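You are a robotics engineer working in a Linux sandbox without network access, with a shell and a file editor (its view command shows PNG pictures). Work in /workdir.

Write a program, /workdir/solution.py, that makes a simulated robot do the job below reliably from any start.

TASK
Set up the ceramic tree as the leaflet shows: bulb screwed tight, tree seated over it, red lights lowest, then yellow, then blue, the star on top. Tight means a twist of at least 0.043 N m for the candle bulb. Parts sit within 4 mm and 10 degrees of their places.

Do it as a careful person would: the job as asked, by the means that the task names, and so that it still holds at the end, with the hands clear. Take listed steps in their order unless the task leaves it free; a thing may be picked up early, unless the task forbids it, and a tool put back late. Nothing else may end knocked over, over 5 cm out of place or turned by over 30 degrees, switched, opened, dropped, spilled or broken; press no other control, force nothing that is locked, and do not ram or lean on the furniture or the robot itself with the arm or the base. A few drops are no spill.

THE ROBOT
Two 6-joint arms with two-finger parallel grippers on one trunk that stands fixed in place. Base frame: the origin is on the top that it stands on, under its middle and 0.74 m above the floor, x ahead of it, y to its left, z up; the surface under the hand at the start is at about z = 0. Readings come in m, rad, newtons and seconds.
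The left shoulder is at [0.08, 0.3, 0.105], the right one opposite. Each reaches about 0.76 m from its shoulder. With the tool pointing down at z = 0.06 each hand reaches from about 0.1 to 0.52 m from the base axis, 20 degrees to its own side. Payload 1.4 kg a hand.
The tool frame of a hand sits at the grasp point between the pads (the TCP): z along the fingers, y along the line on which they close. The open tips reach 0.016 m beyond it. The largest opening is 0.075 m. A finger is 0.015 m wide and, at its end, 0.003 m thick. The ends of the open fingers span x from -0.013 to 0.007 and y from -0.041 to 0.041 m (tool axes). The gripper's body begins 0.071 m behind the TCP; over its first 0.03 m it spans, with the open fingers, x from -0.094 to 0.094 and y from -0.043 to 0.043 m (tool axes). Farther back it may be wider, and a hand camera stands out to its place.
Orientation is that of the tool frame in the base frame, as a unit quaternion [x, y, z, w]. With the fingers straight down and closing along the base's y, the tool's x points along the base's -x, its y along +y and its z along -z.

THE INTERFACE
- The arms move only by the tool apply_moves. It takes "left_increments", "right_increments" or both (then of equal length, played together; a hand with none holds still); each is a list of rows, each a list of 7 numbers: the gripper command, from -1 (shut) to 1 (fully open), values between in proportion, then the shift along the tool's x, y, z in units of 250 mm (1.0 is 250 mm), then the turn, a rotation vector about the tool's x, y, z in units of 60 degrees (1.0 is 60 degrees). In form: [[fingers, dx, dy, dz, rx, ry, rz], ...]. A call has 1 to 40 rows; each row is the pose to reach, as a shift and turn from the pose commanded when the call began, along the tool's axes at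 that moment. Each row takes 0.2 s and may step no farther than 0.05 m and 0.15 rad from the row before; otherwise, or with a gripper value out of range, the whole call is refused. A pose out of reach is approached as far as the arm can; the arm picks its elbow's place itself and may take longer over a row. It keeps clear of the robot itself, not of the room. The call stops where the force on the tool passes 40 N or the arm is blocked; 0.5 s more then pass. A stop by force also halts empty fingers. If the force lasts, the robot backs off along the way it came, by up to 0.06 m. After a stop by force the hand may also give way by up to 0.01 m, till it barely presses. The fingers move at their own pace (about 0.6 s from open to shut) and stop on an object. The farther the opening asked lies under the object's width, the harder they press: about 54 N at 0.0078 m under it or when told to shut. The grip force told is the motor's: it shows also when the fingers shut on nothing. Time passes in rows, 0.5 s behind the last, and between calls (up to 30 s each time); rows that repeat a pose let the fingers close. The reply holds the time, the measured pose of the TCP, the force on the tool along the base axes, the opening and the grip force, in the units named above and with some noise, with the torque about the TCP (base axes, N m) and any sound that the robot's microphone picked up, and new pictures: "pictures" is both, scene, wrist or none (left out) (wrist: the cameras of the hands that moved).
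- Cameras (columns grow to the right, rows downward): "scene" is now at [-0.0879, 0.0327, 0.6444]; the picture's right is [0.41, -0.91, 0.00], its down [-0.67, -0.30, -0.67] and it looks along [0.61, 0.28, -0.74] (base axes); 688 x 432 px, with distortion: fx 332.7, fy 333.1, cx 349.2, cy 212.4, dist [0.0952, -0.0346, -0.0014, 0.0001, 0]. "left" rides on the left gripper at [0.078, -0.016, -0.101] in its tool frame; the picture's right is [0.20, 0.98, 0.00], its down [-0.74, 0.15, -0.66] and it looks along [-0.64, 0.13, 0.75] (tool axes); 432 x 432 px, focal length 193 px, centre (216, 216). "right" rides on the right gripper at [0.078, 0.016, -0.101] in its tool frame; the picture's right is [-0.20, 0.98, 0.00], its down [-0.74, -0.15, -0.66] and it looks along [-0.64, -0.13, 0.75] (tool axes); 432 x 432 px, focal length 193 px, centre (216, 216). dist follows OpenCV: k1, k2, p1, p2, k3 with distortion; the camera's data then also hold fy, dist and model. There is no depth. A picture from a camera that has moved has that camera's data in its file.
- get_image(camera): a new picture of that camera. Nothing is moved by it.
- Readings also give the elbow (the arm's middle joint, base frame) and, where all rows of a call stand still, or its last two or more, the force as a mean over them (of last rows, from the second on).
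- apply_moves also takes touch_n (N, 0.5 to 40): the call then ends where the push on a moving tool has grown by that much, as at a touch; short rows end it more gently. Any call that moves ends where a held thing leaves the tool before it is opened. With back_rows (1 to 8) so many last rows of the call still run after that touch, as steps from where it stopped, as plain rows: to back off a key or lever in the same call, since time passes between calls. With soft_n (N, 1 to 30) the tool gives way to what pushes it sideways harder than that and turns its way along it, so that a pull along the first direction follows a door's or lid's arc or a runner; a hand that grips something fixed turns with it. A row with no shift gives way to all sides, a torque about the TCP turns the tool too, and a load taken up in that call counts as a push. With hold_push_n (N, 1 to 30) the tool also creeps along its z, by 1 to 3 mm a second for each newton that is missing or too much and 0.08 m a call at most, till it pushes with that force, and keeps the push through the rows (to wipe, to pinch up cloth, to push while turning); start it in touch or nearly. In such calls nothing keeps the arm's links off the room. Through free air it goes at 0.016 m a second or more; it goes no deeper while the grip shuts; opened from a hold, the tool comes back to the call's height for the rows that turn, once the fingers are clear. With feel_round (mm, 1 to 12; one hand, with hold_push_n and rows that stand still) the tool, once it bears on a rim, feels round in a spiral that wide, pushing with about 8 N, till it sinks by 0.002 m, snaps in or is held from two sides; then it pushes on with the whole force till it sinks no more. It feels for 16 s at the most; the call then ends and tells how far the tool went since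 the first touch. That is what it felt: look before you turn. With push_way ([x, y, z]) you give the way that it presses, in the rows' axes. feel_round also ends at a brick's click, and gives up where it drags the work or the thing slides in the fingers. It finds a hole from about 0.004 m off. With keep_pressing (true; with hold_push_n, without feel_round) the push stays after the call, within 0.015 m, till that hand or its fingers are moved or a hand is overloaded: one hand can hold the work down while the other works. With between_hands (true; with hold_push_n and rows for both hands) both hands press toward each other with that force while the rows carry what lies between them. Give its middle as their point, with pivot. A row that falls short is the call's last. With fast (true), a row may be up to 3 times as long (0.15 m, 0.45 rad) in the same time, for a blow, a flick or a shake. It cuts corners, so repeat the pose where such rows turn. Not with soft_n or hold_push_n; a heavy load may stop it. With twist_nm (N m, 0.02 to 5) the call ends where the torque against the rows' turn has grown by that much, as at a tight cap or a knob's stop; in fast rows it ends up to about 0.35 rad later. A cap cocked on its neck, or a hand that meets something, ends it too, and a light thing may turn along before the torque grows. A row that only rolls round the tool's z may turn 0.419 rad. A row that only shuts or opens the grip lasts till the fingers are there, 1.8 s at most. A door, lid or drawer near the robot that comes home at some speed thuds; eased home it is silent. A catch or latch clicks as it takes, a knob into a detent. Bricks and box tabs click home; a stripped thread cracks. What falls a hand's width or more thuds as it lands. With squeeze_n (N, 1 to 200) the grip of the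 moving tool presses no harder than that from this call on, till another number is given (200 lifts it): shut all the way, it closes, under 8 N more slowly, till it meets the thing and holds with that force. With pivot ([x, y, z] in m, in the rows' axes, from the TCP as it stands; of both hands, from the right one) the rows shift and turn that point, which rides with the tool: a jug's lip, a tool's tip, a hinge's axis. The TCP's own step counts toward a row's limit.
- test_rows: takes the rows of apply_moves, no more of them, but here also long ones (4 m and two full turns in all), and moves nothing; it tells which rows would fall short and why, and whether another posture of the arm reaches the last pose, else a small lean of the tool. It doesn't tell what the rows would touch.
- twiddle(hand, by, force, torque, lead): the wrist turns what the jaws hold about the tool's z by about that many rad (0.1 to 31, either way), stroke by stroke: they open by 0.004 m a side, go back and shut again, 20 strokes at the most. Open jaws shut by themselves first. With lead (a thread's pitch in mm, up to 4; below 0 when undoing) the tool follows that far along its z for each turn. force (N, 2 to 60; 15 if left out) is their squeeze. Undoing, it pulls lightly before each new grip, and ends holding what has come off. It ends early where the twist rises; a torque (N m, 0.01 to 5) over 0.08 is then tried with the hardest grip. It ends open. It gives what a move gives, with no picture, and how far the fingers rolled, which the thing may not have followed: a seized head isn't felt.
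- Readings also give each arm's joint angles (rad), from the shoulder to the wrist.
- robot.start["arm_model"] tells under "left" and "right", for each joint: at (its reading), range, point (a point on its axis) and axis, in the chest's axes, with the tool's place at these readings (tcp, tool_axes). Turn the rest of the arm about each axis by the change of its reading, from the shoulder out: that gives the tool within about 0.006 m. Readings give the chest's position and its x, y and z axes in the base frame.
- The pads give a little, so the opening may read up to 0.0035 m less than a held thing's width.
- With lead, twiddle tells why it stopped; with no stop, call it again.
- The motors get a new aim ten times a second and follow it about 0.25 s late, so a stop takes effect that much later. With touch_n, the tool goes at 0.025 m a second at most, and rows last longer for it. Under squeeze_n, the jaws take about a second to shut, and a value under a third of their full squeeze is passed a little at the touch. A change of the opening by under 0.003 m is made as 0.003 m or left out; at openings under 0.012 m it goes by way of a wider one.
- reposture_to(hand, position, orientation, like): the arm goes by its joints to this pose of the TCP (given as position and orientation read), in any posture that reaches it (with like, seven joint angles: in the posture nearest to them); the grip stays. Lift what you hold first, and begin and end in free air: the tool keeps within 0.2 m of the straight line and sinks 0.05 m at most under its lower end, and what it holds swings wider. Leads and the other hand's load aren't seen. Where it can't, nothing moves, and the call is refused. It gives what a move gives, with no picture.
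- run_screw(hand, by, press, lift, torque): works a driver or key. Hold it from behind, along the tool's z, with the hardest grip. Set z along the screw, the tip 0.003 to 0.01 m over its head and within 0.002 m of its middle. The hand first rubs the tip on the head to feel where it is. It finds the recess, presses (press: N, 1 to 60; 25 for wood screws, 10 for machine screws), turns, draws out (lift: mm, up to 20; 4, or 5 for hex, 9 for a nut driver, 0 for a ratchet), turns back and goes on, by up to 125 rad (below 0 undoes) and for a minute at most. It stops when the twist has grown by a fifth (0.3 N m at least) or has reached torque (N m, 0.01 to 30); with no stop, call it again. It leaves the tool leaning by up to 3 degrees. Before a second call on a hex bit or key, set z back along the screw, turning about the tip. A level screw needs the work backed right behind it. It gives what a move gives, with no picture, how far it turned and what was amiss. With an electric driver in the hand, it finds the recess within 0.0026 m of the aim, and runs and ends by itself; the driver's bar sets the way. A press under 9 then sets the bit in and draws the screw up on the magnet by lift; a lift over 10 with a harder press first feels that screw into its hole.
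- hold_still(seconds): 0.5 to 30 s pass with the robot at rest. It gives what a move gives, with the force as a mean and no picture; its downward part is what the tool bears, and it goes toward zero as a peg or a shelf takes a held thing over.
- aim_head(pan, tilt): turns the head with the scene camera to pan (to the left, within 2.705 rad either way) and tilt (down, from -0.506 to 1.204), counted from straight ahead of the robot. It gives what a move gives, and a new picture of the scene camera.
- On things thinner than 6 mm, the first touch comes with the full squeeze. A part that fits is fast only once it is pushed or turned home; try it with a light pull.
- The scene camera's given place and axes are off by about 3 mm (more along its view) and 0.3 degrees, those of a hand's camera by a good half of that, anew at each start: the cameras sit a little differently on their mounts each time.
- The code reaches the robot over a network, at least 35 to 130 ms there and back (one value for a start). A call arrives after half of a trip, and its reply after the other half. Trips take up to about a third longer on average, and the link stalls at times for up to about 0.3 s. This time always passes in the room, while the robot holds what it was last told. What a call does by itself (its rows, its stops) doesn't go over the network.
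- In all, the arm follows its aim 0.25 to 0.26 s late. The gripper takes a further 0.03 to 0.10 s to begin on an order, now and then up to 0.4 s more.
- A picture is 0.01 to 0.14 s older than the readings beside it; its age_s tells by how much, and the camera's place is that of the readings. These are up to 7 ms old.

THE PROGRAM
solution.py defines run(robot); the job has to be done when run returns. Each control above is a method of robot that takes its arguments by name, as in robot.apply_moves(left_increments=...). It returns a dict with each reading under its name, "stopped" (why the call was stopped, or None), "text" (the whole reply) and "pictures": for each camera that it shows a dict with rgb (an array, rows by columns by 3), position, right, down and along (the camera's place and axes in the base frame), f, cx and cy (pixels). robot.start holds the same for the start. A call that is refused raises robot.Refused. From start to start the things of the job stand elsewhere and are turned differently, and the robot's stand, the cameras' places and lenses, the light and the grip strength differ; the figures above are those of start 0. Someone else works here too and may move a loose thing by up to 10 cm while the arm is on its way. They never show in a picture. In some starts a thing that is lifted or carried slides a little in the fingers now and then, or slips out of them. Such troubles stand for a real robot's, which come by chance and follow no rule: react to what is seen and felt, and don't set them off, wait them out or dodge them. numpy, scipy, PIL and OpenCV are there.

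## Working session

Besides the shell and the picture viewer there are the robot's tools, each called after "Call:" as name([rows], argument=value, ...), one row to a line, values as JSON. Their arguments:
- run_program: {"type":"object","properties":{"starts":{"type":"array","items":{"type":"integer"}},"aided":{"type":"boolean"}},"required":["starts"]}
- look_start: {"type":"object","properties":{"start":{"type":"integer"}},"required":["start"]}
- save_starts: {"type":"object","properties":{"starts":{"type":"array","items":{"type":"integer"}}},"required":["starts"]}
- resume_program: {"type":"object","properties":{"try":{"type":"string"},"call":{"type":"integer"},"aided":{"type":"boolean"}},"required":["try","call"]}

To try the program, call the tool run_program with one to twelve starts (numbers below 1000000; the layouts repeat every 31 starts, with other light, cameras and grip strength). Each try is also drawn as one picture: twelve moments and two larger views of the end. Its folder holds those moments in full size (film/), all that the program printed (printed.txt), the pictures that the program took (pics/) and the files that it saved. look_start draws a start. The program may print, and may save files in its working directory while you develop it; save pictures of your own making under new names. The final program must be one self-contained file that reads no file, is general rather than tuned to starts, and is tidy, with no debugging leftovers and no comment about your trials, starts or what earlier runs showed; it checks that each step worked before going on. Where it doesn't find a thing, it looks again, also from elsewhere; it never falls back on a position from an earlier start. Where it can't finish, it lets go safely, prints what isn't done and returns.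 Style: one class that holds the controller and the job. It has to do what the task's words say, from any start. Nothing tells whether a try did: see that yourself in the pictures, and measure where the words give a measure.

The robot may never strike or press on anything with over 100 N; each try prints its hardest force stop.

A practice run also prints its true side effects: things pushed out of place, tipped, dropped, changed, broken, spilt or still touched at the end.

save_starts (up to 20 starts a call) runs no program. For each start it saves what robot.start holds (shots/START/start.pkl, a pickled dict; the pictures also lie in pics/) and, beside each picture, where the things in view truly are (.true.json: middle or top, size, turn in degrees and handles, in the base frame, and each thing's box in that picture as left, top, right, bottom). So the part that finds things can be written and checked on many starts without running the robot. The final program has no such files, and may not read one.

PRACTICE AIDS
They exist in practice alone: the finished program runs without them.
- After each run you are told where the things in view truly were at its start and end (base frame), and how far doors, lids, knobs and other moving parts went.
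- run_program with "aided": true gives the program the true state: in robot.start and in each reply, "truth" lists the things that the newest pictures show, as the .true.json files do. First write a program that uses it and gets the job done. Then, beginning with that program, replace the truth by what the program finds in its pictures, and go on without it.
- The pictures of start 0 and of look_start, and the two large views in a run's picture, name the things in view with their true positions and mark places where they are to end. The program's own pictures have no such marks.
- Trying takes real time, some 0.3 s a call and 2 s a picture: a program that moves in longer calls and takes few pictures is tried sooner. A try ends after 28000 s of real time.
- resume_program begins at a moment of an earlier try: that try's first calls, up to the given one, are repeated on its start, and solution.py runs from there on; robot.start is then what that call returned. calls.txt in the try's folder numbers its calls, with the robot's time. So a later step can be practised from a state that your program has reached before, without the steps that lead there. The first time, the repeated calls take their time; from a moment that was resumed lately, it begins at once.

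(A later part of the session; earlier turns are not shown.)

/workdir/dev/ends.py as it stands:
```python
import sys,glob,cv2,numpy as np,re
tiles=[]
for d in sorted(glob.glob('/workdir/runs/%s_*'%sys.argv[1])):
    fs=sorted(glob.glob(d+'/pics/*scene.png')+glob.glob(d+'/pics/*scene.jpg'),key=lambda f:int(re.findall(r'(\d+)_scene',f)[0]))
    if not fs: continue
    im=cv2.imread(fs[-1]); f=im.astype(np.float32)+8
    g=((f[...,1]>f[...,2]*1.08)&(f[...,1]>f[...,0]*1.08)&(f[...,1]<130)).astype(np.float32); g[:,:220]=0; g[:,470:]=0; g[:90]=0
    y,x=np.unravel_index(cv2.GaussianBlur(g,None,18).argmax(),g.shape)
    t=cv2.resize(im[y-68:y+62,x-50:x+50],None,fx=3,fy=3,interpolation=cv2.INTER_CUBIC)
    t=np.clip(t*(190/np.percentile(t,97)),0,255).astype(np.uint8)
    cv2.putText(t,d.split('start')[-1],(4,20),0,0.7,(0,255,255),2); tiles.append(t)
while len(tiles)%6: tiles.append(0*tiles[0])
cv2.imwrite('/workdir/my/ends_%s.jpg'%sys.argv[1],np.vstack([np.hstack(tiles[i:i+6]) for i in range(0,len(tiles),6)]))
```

View /workdir/my/ends_041.jpg

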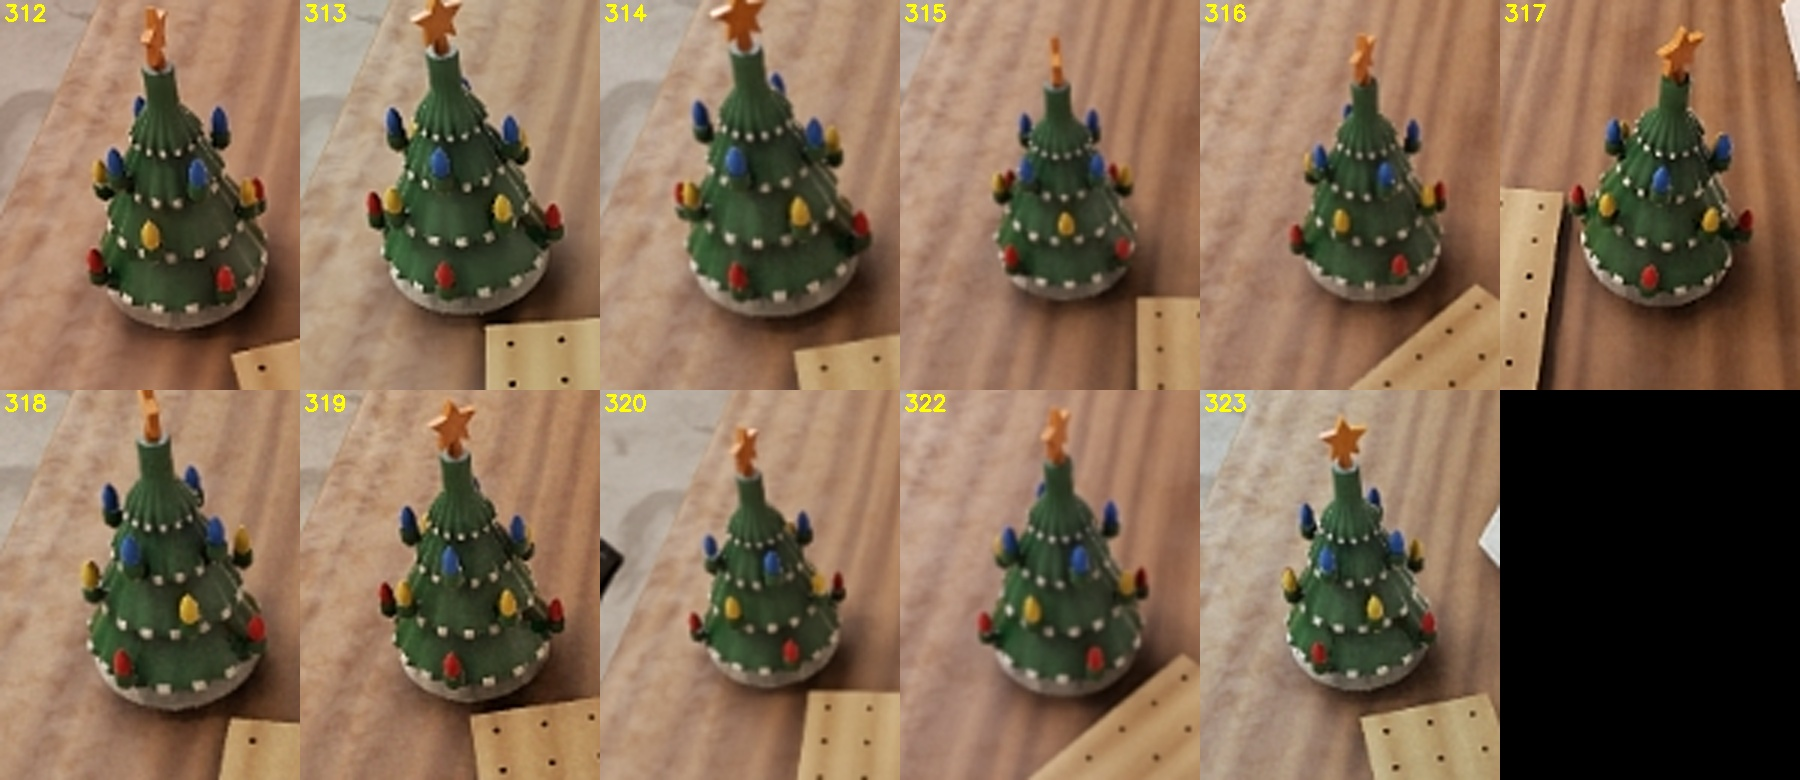

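Call:
run_program(starts=[324,325,326,327,328,329,330,331,332,333,334,335])

```text
start 324: the program ran to its end; ended at 1406 s after 789 calls; force stops 0; side effects: none; picture: runs/042_start324/film.png
truly, at the start (base frame, m): tree foot middle [0.572, 0.062, 0.027], turned -168.0 degrees; glazed tree middle [0.757, -0.033, 0.094], turned 173.0 degrees; peg light middle [0.443, 0.041, 0.022], turned 174.0 degrees; peg light middle [0.399, 0.006, 0.022], turned 174.0 degrees; peg light middle [0.355, -0.029, 0.022], turned 174.0 degrees; peg light middle [0.324, 0.055, 0.022], turned 174.0 degrees; peg light middle [0.435, -0.038, 0.022], turned 174.0 degrees; peg light middle [0.404, 0.046, 0.022], turned 174.0 degrees; peg light middle [0.359, 0.011, 0.022], turned 174.0 degrees; peg light middle [0.315, -0.025, 0.022], turned 174.0 degrees; peg light middle [0.439, 0.002, 0.022], turned 174.0 degrees; peg light middle [0.395, -0.034, 0.022], turned 174.0 degrees; peg light middle [0.364, 0.05, 0.022], turned 174.0 degrees; peg light middle [0.32, 0.015, 0.022], turned 174.0 degrees; tree star middle [0.271, -0.015, 0.035], turned 174.0 degrees; candle bulb middle [0.278, 0.05, 0.029], turned 174.0 degrees
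truly, at the end (base frame, m): tree foot middle [0.508, 0.165, 0.027], turned -95.0 degrees; glazed tree middle [0.508, 0.165, 0.122], turned -98.0 degrees; peg light middle [0.448, 0.12, 0.056], turned -101.0 degrees; peg light middle [0.462, 0.225, 0.056], turned 170.0 degrees; peg light middle [0.516, 0.225, 0.101], turned 118.0 degrees; peg light middle [0.5, 0.105, 0.101], turned -138.0 degrees; peg light middle [0.448, 0.174, 0.101], turned 94.0 degrees; peg light middle [0.535, 0.13, 0.144], turned -112.0 degrees; peg light middle [0.472, 0.138, 0.144], turned -107.0 degrees; peg light middle [0.481, 0.201, 0.144], turned 169.0 degrees; tree star middle [0.508, 0.165, 0.234], turned 173.0 degrees; tree leaflet middle [0.579, -0.275, 0.133], turned -172.0 degrees; peg light board middle [0.353, 0.013, 0.008], turned 173.0 degrees
The tree is set up.

start 325: the program ran to its end; ended at 1461 s after 814 calls; force stops 0; side effects: none; picture: runs/042_start325/film.png
truly, at the start (base frame, m): tree foot middle [0.57, -0.007, 0.027], turned -164.0 degrees; glazed tree middle [0.766, 0.081, 0.094], turned 179.0 degrees; peg light middle [0.403, 0.092, 0.022], turned -162.0 degrees; peg light middle [0.377, 0.041, 0.022], turned -162.0 degrees; peg light middle [0.351, -0.009, 0.022], turned -162.0 degrees; peg light middle [0.288, 0.055, 0.022], turned -162.0 degrees; peg light middle [0.427, 0.015, 0.022], turned -162.0 degrees; peg light middle [0.365, 0.079, 0.022], turned -162.0 degrees; peg light middle [0.339, 0.029, 0.022], turned -162.0 degrees; peg light middle [0.313, -0.021, 0.022], turned -162.0 degrees; peg light middle [0.415, 0.053, 0.022], turned -162.0 degrees; peg light middle [0.389, 0.003, 0.022], turned -162.0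 degrees; peg light middle [0.326, 0.067, 0.022], turned -162.0 degrees; peg light middle [0.3, 0.017, 0.022], turned -162.0 degrees; tree star middle [0.268, -0.03, 0.035], turned -162.0 degrees; candle bulb middle [0.248, 0.032, 0.029], turned -162.0 degrees
truly, at the end (base frame, m): tree foot middle [0.503, 0.179, 0.027], turned -135.0 degrees; glazed tree middle [0.503, 0.179, 0.122], turned -133.0 degrees; peg light middle [0.428, 0.176, 0.056], turned -115.0 degrees; peg light middle [0.506, 0.104, 0.056], turned -24.0 degrees; peg light middle [0.5, 0.254, 0.056], turned 163.0 degrees; peg light middle [0.459, 0.22, 0.101], turned -170.0 degrees; peg light middle [0.462, 0.135, 0.101], turned -158.0 degrees; peg light middle [0.458, 0.177, 0.144], turned -40.0 degrees; peg light middle [0.502, 0.224, 0.144], turned -126.0 degrees; peg light middle [0.505, 0.134, 0.144], turned -30.0 degrees; tree star middle [0.503, 0.179, 0.234], turned 138.0 degrees; peg light board middle [0.333, 0.029, 0.008], turned -163.0 degrees; tree leaflet middle [0.659, -0.258, 0.133], turned 173.0 degrees
The tree is set up.

start 326: the program ran to its end; ended at 1349 s after 726 calls; force stops 0; side effects: none; picture: runs/042_start326/film.png
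truly, at the start (base frame, m): tree foot middle [0.567, 0.047, 0.027], turned -168.0 degrees; glazed tree middle [0.75, 0.086, 0.094], turned 174.0 degrees; peg light middle [0.413, -0.013, 0.022], turned 168.0 degrees; peg light middle [0.366, -0.044, 0.022], turned 168.0 degrees; peg light middle [0.319, -0.075, 0.022], turned 168.0 degrees; peg light middle [0.296, 0.011, 0.022], turned 168.0 degrees; peg light middle [0.397, -0.091, 0.022], turned 168.0 degrees; peg light middle [0.374, -0.005, 0.022], turned 168.0 degrees; peg light middle [0.327, -0.036, 0.022], turned 168.0 degrees; peg light middle [0.28, -0.067, 0.022], turned 168.0 degrees; peg light middle [0.405, -0.052, 0.022], turned 168.0 degrees; peg light middle [0.358, -0.083, 0.022], turned 168.0 degrees; peg light middle [0.335, 0.003, 0.022], turned 168.0 degrees; peg light middle [0.288, -0.028, 0.022], turned 168.0 degrees; tree star middle [0.236, -0.054, 0.035], turned 168.0 degrees; candle bulb middle [0.249, 0.01, 0.029], turned 168.0 degrees
truly, at the end (base frame, m): tree foot middle [0.482, 0.093, 0.027], turned 53.0 degrees; glazed tree middle [0.482, 0.093, 0.122], turned 51.0 degrees; peg light middle [0.407, 0.085, 0.056], turned 167.0 degrees; peg light middle [0.474, 0.168, 0.056], turned 122.0 degrees; peg light middle [0.49, 0.018, 0.056], turned 16.0 degrees; peg light middle [0.52, 0.139, 0.101], turned 94.0 degrees; peg light middle [0.435, 0.131, 0.101], turned 172.0 degrees; peg light middle [0.445, 0.046, 0.101], turned -167.0 degrees; peg light middle [0.438, 0.088, 0.144], turned -138.0 degrees; peg light middle [0.487, 0.048, 0.144], turned -132.0 degrees; peg light middle [0.477, 0.137, 0.144], turned 152.0 degrees; tree star middle [0.482, 0.093, 0.234], turned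 142.0 degrees; peg light board middle [0.32, -0.036, 0.008], turned 168.0 degrees; tree leaflet middle [0.664, -0.232, 0.133], turned -180.0 degrees
The tree is set up.

start 327: the program ran to its end; ended at 1340 s after 746 calls; force stops 0; side effects: none; picture: runs/042_start327/film.png
truly, at the start (base frame, m): tree foot middle [0.568, -0.014, 0.027], turned -172.0 degrees; glazed tree middle [0.766, 0.03, 0.094], turned -163.0 degrees; peg light middle [0.422, -0.002, 0.022], turned 153.0 degrees; peg light middle [0.368, -0.02, 0.022], turned 153.0 degrees; peg light middle [0.314, -0.037, 0.022], turned 153.0 degrees; peg light middle [0.315, 0.052, 0.022], turned 153.0 degrees; peg light middle [0.386, -0.074, 0.022], turned 153.0 degrees; peg light middle [0.386, 0.016, 0.022], turned 153.0 degrees; peg light middle [0.333, -0.002, 0.022], turned 153.0 degrees; peg light middle [0.279, -0.019, 0.022], turned 153.0 degrees; peg light middle [0.404, -0.038, 0.022], turned 153.0 degrees; peg light middle [0.35, -0.056, 0.022], turned 153.0 degrees; peg light middle [0.351, 0.034, 0.022], turned 153.0 degrees; peg light middle [0.297, 0.016, 0.022], turned 153.0 degrees; tree star middle [0.241, 0.006, 0.035], turned 153.0 degrees; candle bulb middle [0.27, 0.064, 0.029], turned 153.0 degrees
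truly, at the end (base frame, m): tree foot middle [0.495, 0.101, 0.027], turned -159.0 degrees; glazed tree middle [0.495, 0.1, 0.122], turned -158.0 degrees; peg light middle [0.466, 0.031, 0.056], turned -98.0 degrees; peg light middle [0.524, 0.17, 0.056], turned 152.0 degrees; peg light middle [0.426, 0.129, 0.056], turned -175.0 degrees; peg light middle [0.44, 0.077, 0.101], turned -116.0 degrees; peg light middle [0.518, 0.045, 0.101], turned -55.0 degrees; peg light middle [0.472, 0.156, 0.101], turned -168.0 degrees; peg light middle [0.512, 0.142, 0.144], turned 168.0 degrees; peg light middle [0.478, 0.059, 0.144], turned -93.0 degrees; peg light middle [0.454, 0.118, 0.144], turned -107.0 degrees; peg light middle [0.537, 0.083, 0.144], turned -84.0 degrees; tree star middle [0.495, 0.101, 0.234], turned 113.0 degrees; peg light board middle [0.327, 0.0, 0.008], turned 152.0 degrees; tree leaflet middle [0.647, -0.257, 0.133], turned -168.0 degrees
The tree is set up.

start 328: the program ran to its end; ended at 1340 s after 734 calls; force stops 0; side effects: none; picture: runs/042_start328/film.png
truly, at the start (base frame, m): tree foot middle [0.574, 0.042, 0.027], turned 179.0 degrees; glazed tree middle [0.754, 0.122, 0.094], turned 176.0 degrees; peg light middle [0.418, 0.213, 0.022], turned -167.0 degrees; peg light middle [0.388, 0.165, 0.022], turned -167.0 degrees; peg light middle [0.358, 0.117, 0.022], turned -167.0 degrees; peg light middle [0.301, 0.186, 0.022], turned -167.0 degrees; peg light middle [0.436, 0.135, 0.022], turned -167.0 degrees; peg light middle [0.379, 0.204, 0.022], turned -167.0 degrees; peg light middle [0.349, 0.156, 0.022], turned -167.0 degrees; peg light middle [0.319, 0.108, 0.022], turned -167.0 degrees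; peg light middle [0.427, 0.174, 0.022], turned -167.0 degrees; peg light middle [0.397, 0.126, 0.022], turned -167.0 degrees; peg light middle [0.34, 0.195, 0.022], turned -167.0 degrees; peg light middle [0.31, 0.147, 0.022], turned -167.0 degrees; tree star middle [0.274, 0.103, 0.035], turned -167.0 degrees; candle bulb middle [0.259, 0.166, 0.029], turned -167.0 degrees
truly, at the end (base frame, m): tree foot middle [0.427, 0.02, 0.027], turned 88.0 degrees; glazed tree middle [0.427, 0.02, 0.122], turned 86.0 degrees; peg light middle [0.484, 0.069, 0.056], turned 74.0 degrees; peg light middle [0.378, 0.077, 0.056], turned 141.0 degrees; peg light middle [0.476, -0.037, 0.056], turned 45.0 degrees; peg light middle [0.37, -0.029, 0.056], turned -123.0 degrees; peg light middle [0.367, 0.024, 0.101], turned -158.0 degrees; peg light middle [0.432, 0.08, 0.101], turned -163.0 degrees; peg light middle [0.422, -0.04, 0.101], turned -134.0 degrees; peg light middle [0.461, 0.049, 0.144], turned 75.0 degrees; peg light middle [0.456, -0.015, 0.144], turned 72.0 degrees; peg light middle [0.393, -0.009, 0.144], turned 171.0 degrees; peg light middle [0.398, 0.054, 0.144], turned 159.0 degrees; tree star middle [0.427, 0.02, 0.234], turned 176.0 degrees; peg light board middle [0.343, 0.155, 0.008], turned -167.0 degrees; tree leaflet middle [0.653, -0.234, 0.133], turned -164.0 degrees
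The tree is set up.

start 329: the program ran to its end; ended at 1637 s after 879 calls; force stops 0; side effects: none; picture: runs/042_start329/film.png
truly, at the start (base frame, m): tree foot middle [0.592, 0.029, 0.027], turned -178.0 degrees; glazed tree middle [0.764, 0.024, 0.094], turned 177.0 degrees; peg light middle [0.313, 0.165, 0.022], turned -130.0 degrees; peg light middle [0.329, 0.111, 0.022], turned -129.0 degrees; peg light middle [0.346, 0.056, 0.022], turned -133.0 degrees; peg light middle [0.256, 0.059, 0.022], turned -114.0 degrees; peg light middle [0.38, 0.125, 0.025], turned -127.0 degrees; peg light middle [0.289, 0.128, 0.026], turned -126.0 degrees; peg light middle [0.31, 0.075, 0.022], turned -130.0 degrees; peg light middle [0.327, 0.021, 0.022], turned -138.0 degrees; peg light middle [0.348, 0.146, 0.022], turned -130.0 degrees; peg light middle [0.365, 0.091, 0.022], turned -130.0 degrees; peg light middle [0.272, 0.093, 0.024], turned -129.0 degrees; peg light middle [0.291, 0.04, 0.022], turned -129.0 degrees; tree star middle [0.302, -0.016, 0.035], turned -125.0 degrees; candle bulb middle [0.243, 0.015, 0.029], turned -128.0 degrees
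truly, at the end (base frame, m): tree foot middle [0.682, 0.128, 0.027], turned -137.0 degrees; glazed tree middle [0.683, 0.128, 0.122], turned -137.0 degrees; peg light middle [0.609, 0.13, 0.056], turned -73.0 degrees; peg light middle [0.64, 0.087, 0.101], turned -117.0 degrees; peg light middle [0.682, 0.083, 0.144], turned -110.0 degrees; peg light middle [0.639, 0.129, 0.144], turned -113.0 degrees; tree star middle [0.683, 0.128, 0.234], turned -51.0 degrees; peg light board middle [0.3, 0.075, 0.008], turned -116.0 degrees; tree leaflet middle [0.494, 0.029, 0.133], turned -97.0 degrees
Setback: the yellow light 2 has moved or leans.
Setback: the tree is not seen where it should be.
The tree is set up.

start 330: the program ran to its end; ended at 1371 s after 766 calls; force stops 0; side effects: none; picture: runs/042_start330/film.png
truly, at the start (base frame, m): tree foot middle [0.569, -0.007, 0.027], turned 170.0 degrees; glazed tree middle [0.753, 0.098, 0.094], turned -179.0 degrees; peg light middle [0.427, 0.149, 0.022], turned -179.0 degrees; peg light middle [0.387, 0.109, 0.022], turned -179.0 degrees; peg light middle [0.348, 0.069, 0.022], turned -179.0 degrees; peg light middle [0.307, 0.148, 0.022], turned -179.0 degrees; peg light middle [0.428, 0.069, 0.022], turned -179.0 degrees; peg light middle [0.387, 0.149, 0.022], turned -179.0 degrees; peg light middle [0.347, 0.109, 0.022], turned -179.0 degrees; peg light middle [0.308, 0.068, 0.022], turned -179.0 degrees; peg light middle [0.427, 0.109, 0.022], turned -179.0 degrees; peg light middle [0.388, 0.069, 0.022], turned -179.0 degrees; peg light middle [0.347, 0.149, 0.022], turned -179.0 degrees; peg light middle [0.307, 0.108, 0.022], turned -179.0 degrees; tree star middle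 [0.263, 0.073, 0.035], turned -179.0 degrees; candle bulb middle [0.262, 0.138, 0.029], turned -179.0 degrees
truly, at the end (base frame, m): tree foot middle [0.526, 0.201, 0.027], turned -124.0 degrees; glazed tree middle [0.525, 0.201, 0.122], turned -126.0 degrees; peg light middle [0.451, 0.19, 0.056], turned -129.0 degrees; peg light middle [0.514, 0.276, 0.056], turned 134.0 degrees; peg light middle [0.537, 0.127, 0.056], turned -50.0 degrees; peg light middle [0.561, 0.25, 0.101], turned 87.0 degrees; peg light middle [0.477, 0.237, 0.101], turned 148.0 degrees; peg light middle [0.49, 0.153, 0.101], turned -167.0 degrees; peg light middle [0.481, 0.194, 0.144], turned 147.0 degrees; peg light middle [0.533, 0.157, 0.144], turned -133.0 degrees; peg light middle [0.519, 0.246, 0.144], turned 141.0 degrees; tree star middle [0.526, 0.201, 0.234], turned 144.0 degrees; peg light board middle [0.34, 0.109, 0.008], turned -179.0 degrees; tree leaflet middle [0.753, -0.269, 0.133], turned 156.0 degrees
The tree is set up.

start 331: the program ran to its end; ended at 1392 s after 778 calls; force stops 0; side effects: none; picture: runs/042_start331/film.png
truly, at the start (base frame, m): tree foot middle [0.577, 0.03, 0.027], turned 172.0 degrees; glazed tree middle [0.77, -0.037, 0.094], turned -173.0 degrees; peg light middle [0.412, 0.169, 0.022], turned -162.0 degrees; peg light middle [0.387, 0.119, 0.022], turned -162.0 degrees; peg light middle [0.362, 0.068, 0.022], turned -162.0 degrees; peg light middle [0.299, 0.132, 0.022], turned -162.0 degrees; peg light middle [0.438, 0.094, 0.022], turned -162.0 degrees; peg light middle [0.374, 0.157, 0.022], turned -162.0 degrees; peg light middle [0.349, 0.106, 0.022], turned -162.0 degrees; peg light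 middle [0.324, 0.056, 0.022], turned -162.0 degrees; peg light middle [0.425, 0.132, 0.022], turned -162.0 degrees; peg light middle [0.4, 0.081, 0.022], turned -162.0 degrees; peg light middle [0.336, 0.144, 0.022], turned -162.0 degrees; peg light middle [0.311, 0.094, 0.022], turned -162.0 degrees; tree star middle [0.28, 0.046, 0.035], turned -162.0 degrees; candle bulb middle [0.259, 0.108, 0.029], turned -162.0 degrees
truly, at the end (base frame, m): tree foot middle [0.376, -0.044, 0.027], turned -131.0 degrees; glazed tree middle [0.376, -0.044, 0.122], turned -39.0 degrees; peg light middle [0.301, -0.052, 0.056], turned -133.0 degrees; peg light middle [0.384, -0.118, 0.056], turned -46.0 degrees; peg light middle [0.368, 0.031, 0.056], turned 178.0 degrees; peg light middle [0.338, -0.09, 0.101], turned -97.0 degrees; peg light middle [0.329, -0.006, 0.101], turned -168.0 degrees; peg light middle [0.422, -0.081, 0.101], turned -66.0 degrees; peg light middle [0.414, 0.003, 0.101], turned -120.0 degrees; peg light middle [0.372, 0.001, 0.144], turned 140.0 degrees; peg light middle [0.42, -0.039, 0.144], turned 142.0 degrees; peg light middle [0.38, -0.088, 0.144], turned -128.0 degrees; peg light middle [0.331, -0.048, 0.144], turned -119.0 degrees; tree star middle [0.376, -0.044, 0.234], turned 141.0 degrees; tree leaflet middle [0.587, -0.285, 0.133], turned 172.0 degrees; peg light board middle [0.343, 0.106, 0.008], turned -161.0 degrees
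The tree is set up.

start 332: the program ran to its end; ended at 1449 s after 784 calls; force stops 0; side effects: none; picture: runs/042_start332/film.png
truly, at the start (base frame, m): tree foot middle [0.574, 0.051, 0.027], turned -155.0 degrees; glazed tree middle [0.779, -0.056, 0.094], turned -178.0 degrees; peg light middle [0.412, 0.045, 0.022], turned 164.0 degrees; peg light middle [0.363, 0.018, 0.022], turned 164.0 degrees; peg light middle [0.313, -0.01, 0.022], turned 164.0 degrees; peg light middle [0.297, 0.078, 0.022], turned 164.0 degrees; peg light middle [0.39, -0.032, 0.022], turned 164.0 degrees; peg light middle [0.374, 0.056, 0.022], turned 164.0 degrees; peg light middle [0.325, 0.029, 0.022], turned 164.0 degrees; peg light middle [0.275, 0.001, 0.022], turned 164.0 degrees; peg light middle [0.401, 0.007, 0.022], turned 164.0 degrees; peg light middle [0.352, -0.021, 0.022], turned 164.0 degrees; peg light middle [0.336, 0.067, 0.022], turned 164.0 degrees; peg light middle [0.286, 0.04, 0.022], turned 164.0 degrees; tree star middle [0.233, 0.019, 0.035], turned 164.0 degrees; candle bulb middle [0.251, 0.081, 0.029], turned 164.0 degrees
truly, at the end (base frame, m): tree foot middle [0.506, 0.141, 0.027], turned 97.0 degrees; glazed tree middle [0.506, 0.141, 0.122], turned 95.0 degrees; peg light middle [0.449, 0.189, 0.056], turned 137.0 degrees; peg light middle [0.458, 0.083, 0.056], turned -118.0 degrees; peg light middle [0.502, 0.201, 0.101], turned 131.0 degrees; peg light middle [0.446, 0.136, 0.101], turned -161.0 degrees; peg light middle [0.511, 0.081, 0.101], turned -45.0 degrees; peg light middle [0.541, 0.111, 0.144], turned 66.0 degrees; peg light middle [0.472, 0.17, 0.144], turned 89.0 degrees; peg light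 middle [0.478, 0.106, 0.144], turned 175.0 degrees; peg light middle [0.536, 0.175, 0.144], turned 83.0 degrees; tree star middle [0.506, 0.14, 0.234], turned -175.0 degrees; tree leaflet middle [0.581, -0.272, 0.133], turned -175.0 degrees; peg light board middle [0.318, 0.03, 0.008], turned 164.0 degrees
The tree is set up.

start 333: the program ran to its end; ended at 1482 s after 807 calls; force stops 0; side effects: none; picture: runs/042_start333/film.png
truly, at the start (base frame, m): tree foot middle [0.587, 0.06, 0.027], turned -179.0 degrees; glazed tree middle [0.765, 0.054, 0.094], turned 175.0 degrees; peg light middle [0.445, 0.085, 0.022], turned 174.0 degrees; peg light middle [0.401, 0.05, 0.022], turned 174.0 degrees; peg light middle [0.357, 0.015, 0.022], turned 174.0 degrees; peg light middle [0.326, 0.099, 0.022], turned 174.0 degrees; peg light middle [0.437, 0.006, 0.022], turned 174.0 degrees; peg light middle [0.406, 0.09, 0.022], turned 174.0 degrees; peg light middle [0.361, 0.054, 0.022], turned 174.0 degrees; peg light middle [0.317, 0.019, 0.022], turned 174.0 degrees; peg light middle [0.441, 0.046, 0.022], turned 174.0 degrees; peg light middle [0.397, 0.01, 0.022], turned 174.0 degrees; peg light middle [0.366, 0.094, 0.022], turned 174.0 degrees; peg light middle [0.322, 0.059, 0.022], turned 174.0 degrees; tree star middle [0.273, 0.029, 0.035], turned 174.0 degrees; candle bulb middle [0.28, 0.094, 0.029], turned 174.0 degrees
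truly, at the end (base frame, m): tree foot middle [0.516, 0.178, 0.027], turned -49.0 degrees; glazed tree middle [0.516, 0.178, 0.122], turned -47.0 degrees; peg light middle [0.514, 0.103, 0.056], turned -51.0 degrees; peg light middle [0.519, 0.253, 0.056], turned 125.0 degrees; peg light middle [0.441, 0.181, 0.056], turned -145.0 degrees; peg light middle [0.472, 0.137, 0.101], turned -96.0 degrees; peg light middle [0.475, 0.222, 0.101], turned 159.0 degrees; peg light middle [0.471, 0.18, 0.144], turned -138.0 degrees; peg light middle [0.518, 0.224, 0.144], turned -161.0 degrees; peg light middle [0.515, 0.133, 0.144], turned -53.0 degrees; tree star middle [0.516, 0.179, 0.234], turned 133.0 degrees; peg light board middle [0.355, 0.055, 0.008], turned 173.0 degrees; tree leaflet middle [0.6, -0.213, 0.133], turned 176.0 degrees
The tree is set up.

start 334: the program ran to its end; ended at 1519 s after 807 calls; force stops 0; side effects: none; picture: runs/042_start334/film.png
truly, at the start (base frame, m): tree foot middle [0.572, 0.004, 0.027], turned 160.0 degrees; glazed tree middle [0.768, -0.001, 0.094], turned -161.0 degrees; peg light middle [0.417, 0.069, 0.022], turned -179.0 degrees; peg light middle [0.377, 0.028, 0.022], turned -179.0 degrees; peg light middle [0.338, -0.012, 0.022], turned -179.0 degrees; peg light middle [0.297, 0.067, 0.022], turned -179.0 degrees; peg light middle [0.418, -0.011, 0.022], turned -179.0 degrees; peg light middle [0.377, 0.068, 0.022], turned -179.0 degrees; peg light middle [0.337, 0.028, 0.022], turned -179.0 degrees; peg light middle [0.298, -0.012, 0.022], turned -179.0 degrees; peg light middle [0.417, 0.029, 0.022], turned -179.0 degrees; peg light middle [0.378, -0.012, 0.022], turned -179.0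 degrees; peg light middle [0.337, 0.068, 0.022], turned -179.0 degrees; peg light middle [0.297, 0.027, 0.022], turned -179.0 degrees; tree star middle [0.253, -0.008, 0.035], turned -179.0 degrees; candle bulb middle [0.252, 0.057, 0.029], turned -179.0 degrees
truly, at the end (base frame, m): tree foot middle [0.501, 0.142, 0.027], turned -61.0 degrees; glazed tree middle [0.501, 0.142, 0.122], turned -59.0 degrees; peg light middle [0.52, 0.215, 0.056], turned 110.0 degrees; peg light middle [0.483, 0.069, 0.056], turned -63.0 degrees; peg light middle [0.428, 0.16, 0.056], turned -146.0 degrees; peg light middle [0.47, 0.194, 0.101], turned 158.0 degrees; peg light middle [0.45, 0.111, 0.101], turned 171.0 degrees; peg light middle [0.532, 0.091, 0.101], turned -89.0 degrees; peg light middle [0.545, 0.131, 0.144], turned -52.0 degrees; peg light middle [0.49, 0.098, 0.144], turned -62.0 degrees; peg light middle [0.512, 0.186, 0.144], turned -162.0 degrees; peg light middle [0.457, 0.153, 0.144], turned -67.0 degrees; tree star middle [0.501, 0.142, 0.234], turned 121.0 degrees; tree leaflet middle [0.589, -0.278, 0.133], turned 159.0 degrees; peg light board middle [0.331, 0.028, 0.008], turned -179.0 degrees
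The tree is set up.

start 335: the program ran to its end; ended at 1392 s after 771 calls; force stops 0; side effects: none; picture: runs/042_start335/film.png
truly, at the start (base frame, m): tree foot middle [0.583, 0.028, 0.027], turned -174.0 degrees; glazed tree middle [0.75, -0.051, 0.094], turned 175.0 degrees; peg light middle [0.435, -0.024, 0.022], turned 155.0 degrees; peg light middle [0.382, -0.043, 0.022], turned 155.0 degrees; peg light middle [0.329, -0.062, 0.022], turned 155.0 degrees; peg light middle [0.326, 0.027, 0.022], turned 155.0 degrees; peg light middle [0.401, -0.096, 0.022], turned 155.0 degrees; peg light middle [0.399, -0.007, 0.022], turned 155.0 degrees; peg light middle [0.346, -0.026, 0.022], turned 155.0 degrees; peg light middle [0.292, -0.045, 0.022], turned 155.0 degrees; peg light middle [0.418, -0.06, 0.022], turned 155.0 degrees; peg light middle [0.365, -0.079, 0.022], turned 155.0 degrees; peg light middle [0.363, 0.01, 0.022], turned 155.0 degrees; peg light middle [0.309, -0.009, 0.022], turned 155.0 degrees; tree star middle [0.254, -0.022, 0.035], turned 155.0 degrees; candle bulb middle [0.281, 0.037, 0.029], turned 155.0 degrees
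truly, at the end (base frame, m): tree foot middle [0.482, 0.085, 0.027], turned 162.0 degrees; glazed tree middle [0.482, 0.085, 0.122], turned 164.0 degrees; peg light middle [0.519, 0.02, 0.056], turned -51.0 degrees; peg light middle [0.416, 0.048, 0.056], turned -132.0 degrees; peg light middle [0.445, 0.151, 0.056], turned 145.0 degrees; peg light middle [0.466, 0.027, 0.101], turned -72.0 degrees; peg light middle [0.424, 0.101, 0.101], turned -176.0 degrees; peg light middle [0.498, 0.143, 0.101], turned 178.0 degrees; peg light middle [0.504, 0.046, 0.144], turned -136.0 degrees; peg light middle [0.459, 0.125, 0.144], turned 142.0 degrees; peg light middle [0.443, 0.064, 0.144], turned -134.0 degrees; peg light middle [0.521, 0.107, 0.144], turned 139.0 degrees; tree star middle [0.481, 0.086, 0.234], turned 164.0 degrees; peg light board middle [0.341, -0.022, 0.008], turned 155.0 degrees; tree leaflet middle [0.683, -0.256, 0.133], turned -175.0 degrees
Setback: the yellow light 4 is not seen where it should be.
The tree is set up.
```

```bash
cd /workdir; python3 dev/ends.py 042; for r in 041_start315 041_start320 042_start329 042_start335; do echo $r; grep -n "aim_head" runs/$r/calls.txt | cut -c1-60; ls runs/$r/pics | grep scene.png | tr '\n' ' ' | sed 's/_scene.png//g'; echo; done
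```

```text
041_start315
2:2 4.0 s aim_head
30:30 61.4 s aim_head
000 002 036 039 288 292 295 298 305 311 315 320 324 328 334 900 
041_start320
2:2 4.0 s aim_head
10:10 25.6 s aim_head
000 002 010 012 269 273 276 279 287 292 295 299 302 306 312 852 
042_start329
2:2 4.1 s aim_head
3:3 8.1 s aim_head
4:4 11.3 s aim_head
25:25 65.0 s aim_head
26:26 68.7 s aim_head
27:27 71.0 s aim_head
442:442 863.4 s aim_head
832:832 1534.2 s aim_head
000 002 003 004 012 017 019 021 023 025 029 030 031 242 246 249 252 255 258 261 265 269 273 279 483 485 883 885 916 921 923 925 927 929 932 
042_start335
2:2 4.0 s aim_head
503:503 938.4 s aim_head
000 002 220 224 227 230 234 238 241 245 248 252 258 553 555 829 
```

View /workdir/my/ends_042.jpg

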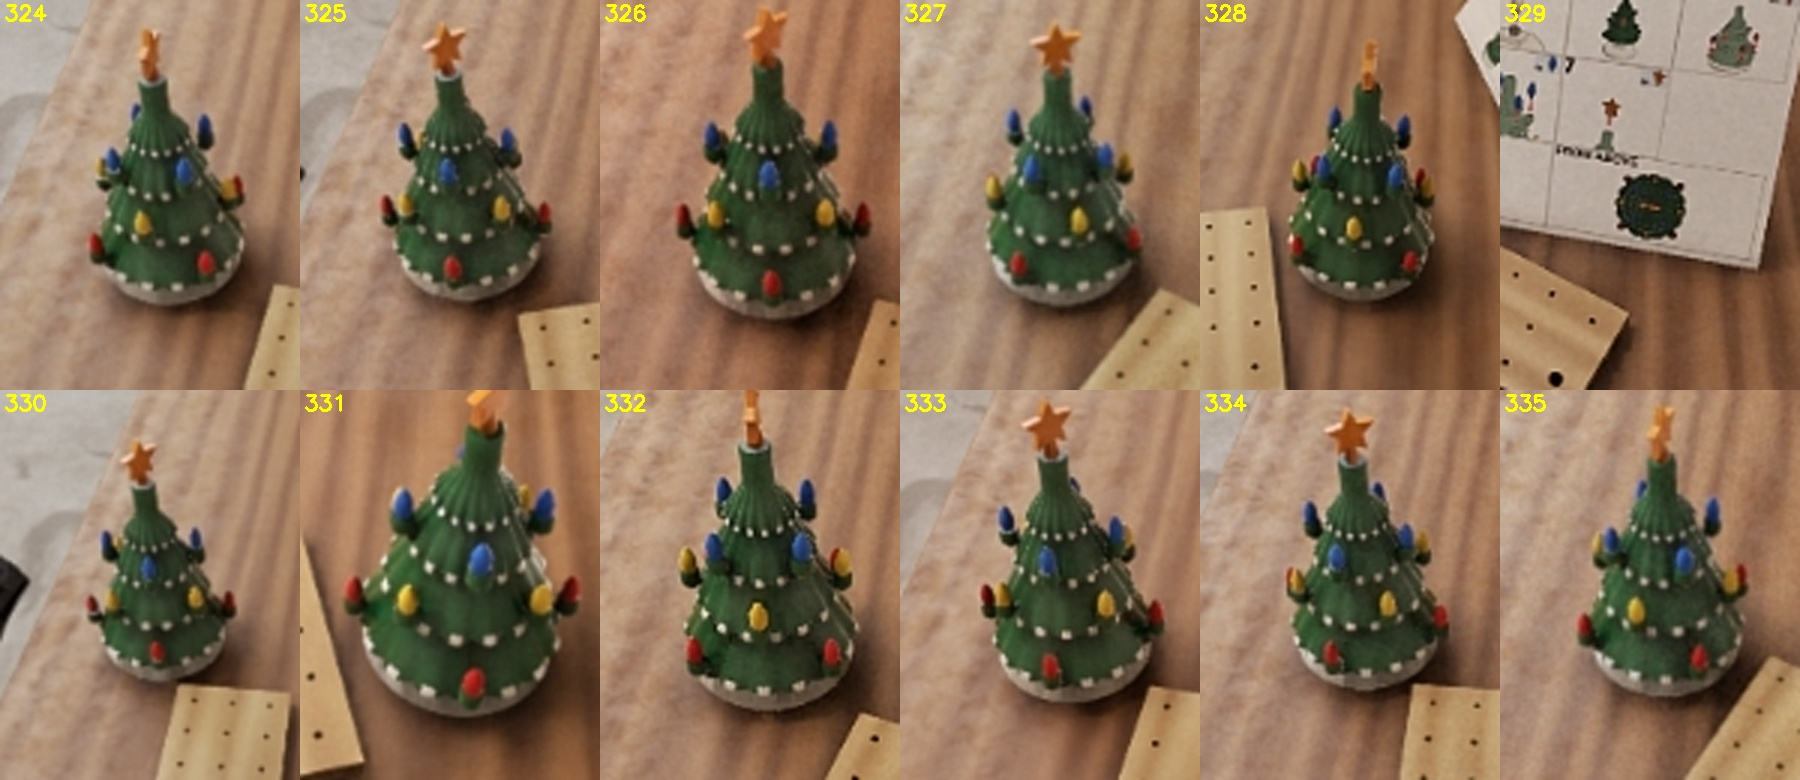

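```bash
cd /workdir; python3 - <<'E'
import glob,cv2,numpy as np,re
def last(r,cam,n,k=1):
    fs=[f for f in sorted(glob.glob(f'runs/{r}/pics/*_{cam}.png')) if int(f.split('/')[-1].split('_')[0])<=n]; return fs[-k]
T=[]
for f in [last('041_start315','scene',2),last('041_start315','scene',39),last('041_start320','scene',2),last('041_start320','scene',12),last('042_start329','left',483),
          last('042_start329','left',883,2),last('042_start329','left',883),last('042_start329','scene',916),last('042_start335','left',553,2),last('042_start335','left',553)]:
    im=cv2.imread(f)
    if 'scene' in f: im=im[40:300,230:490] if '916' not in f else im[50:200,255:405]
    else: im=im[40:340,60:360]
    im=cv2.resize(im,(360,360),interpolation=cv2.INTER_CUBIC); cv2.putText(im,f.split('start')[1].replace('/pics',''),(4,18),0,0.55,(0,255,255),2); T.append(im)
cv2.imwrite('my/setbacks.jpg',np.vstack([np.hstack(T[:5]),np.hstack(T[5:])]))
E
grep -il "thud\|crack" runs/04[12]*/calls.txt runs/04[12]*/printed.txt; cmp solution.py my/final.py; md5sum solution.py
```

```text
cb31a458da133d5552a138c5e52eb28a  solution.py
```

View /workdir/my/setbacks.jpg

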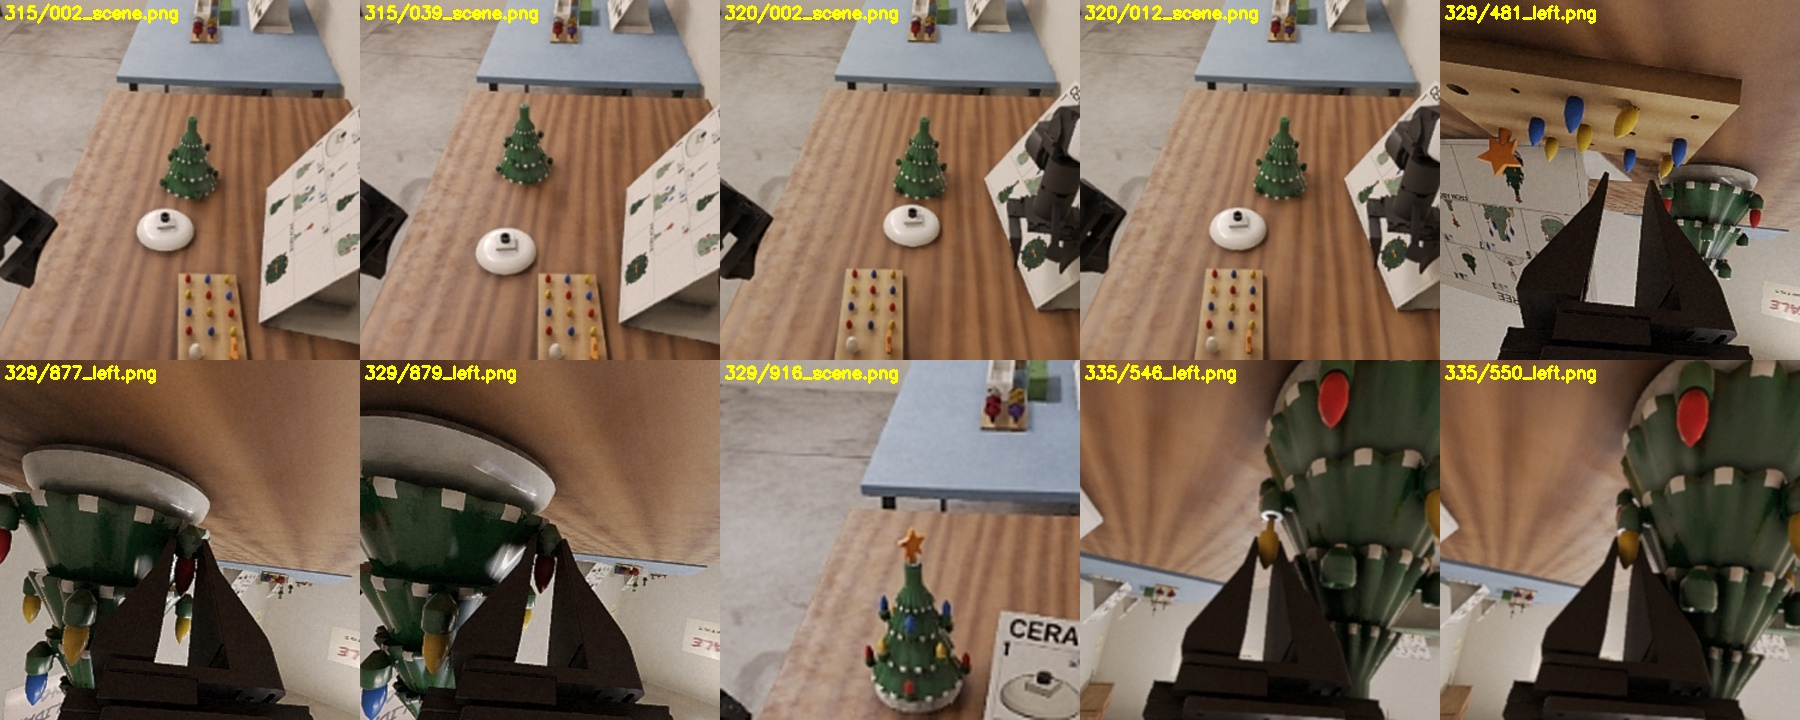

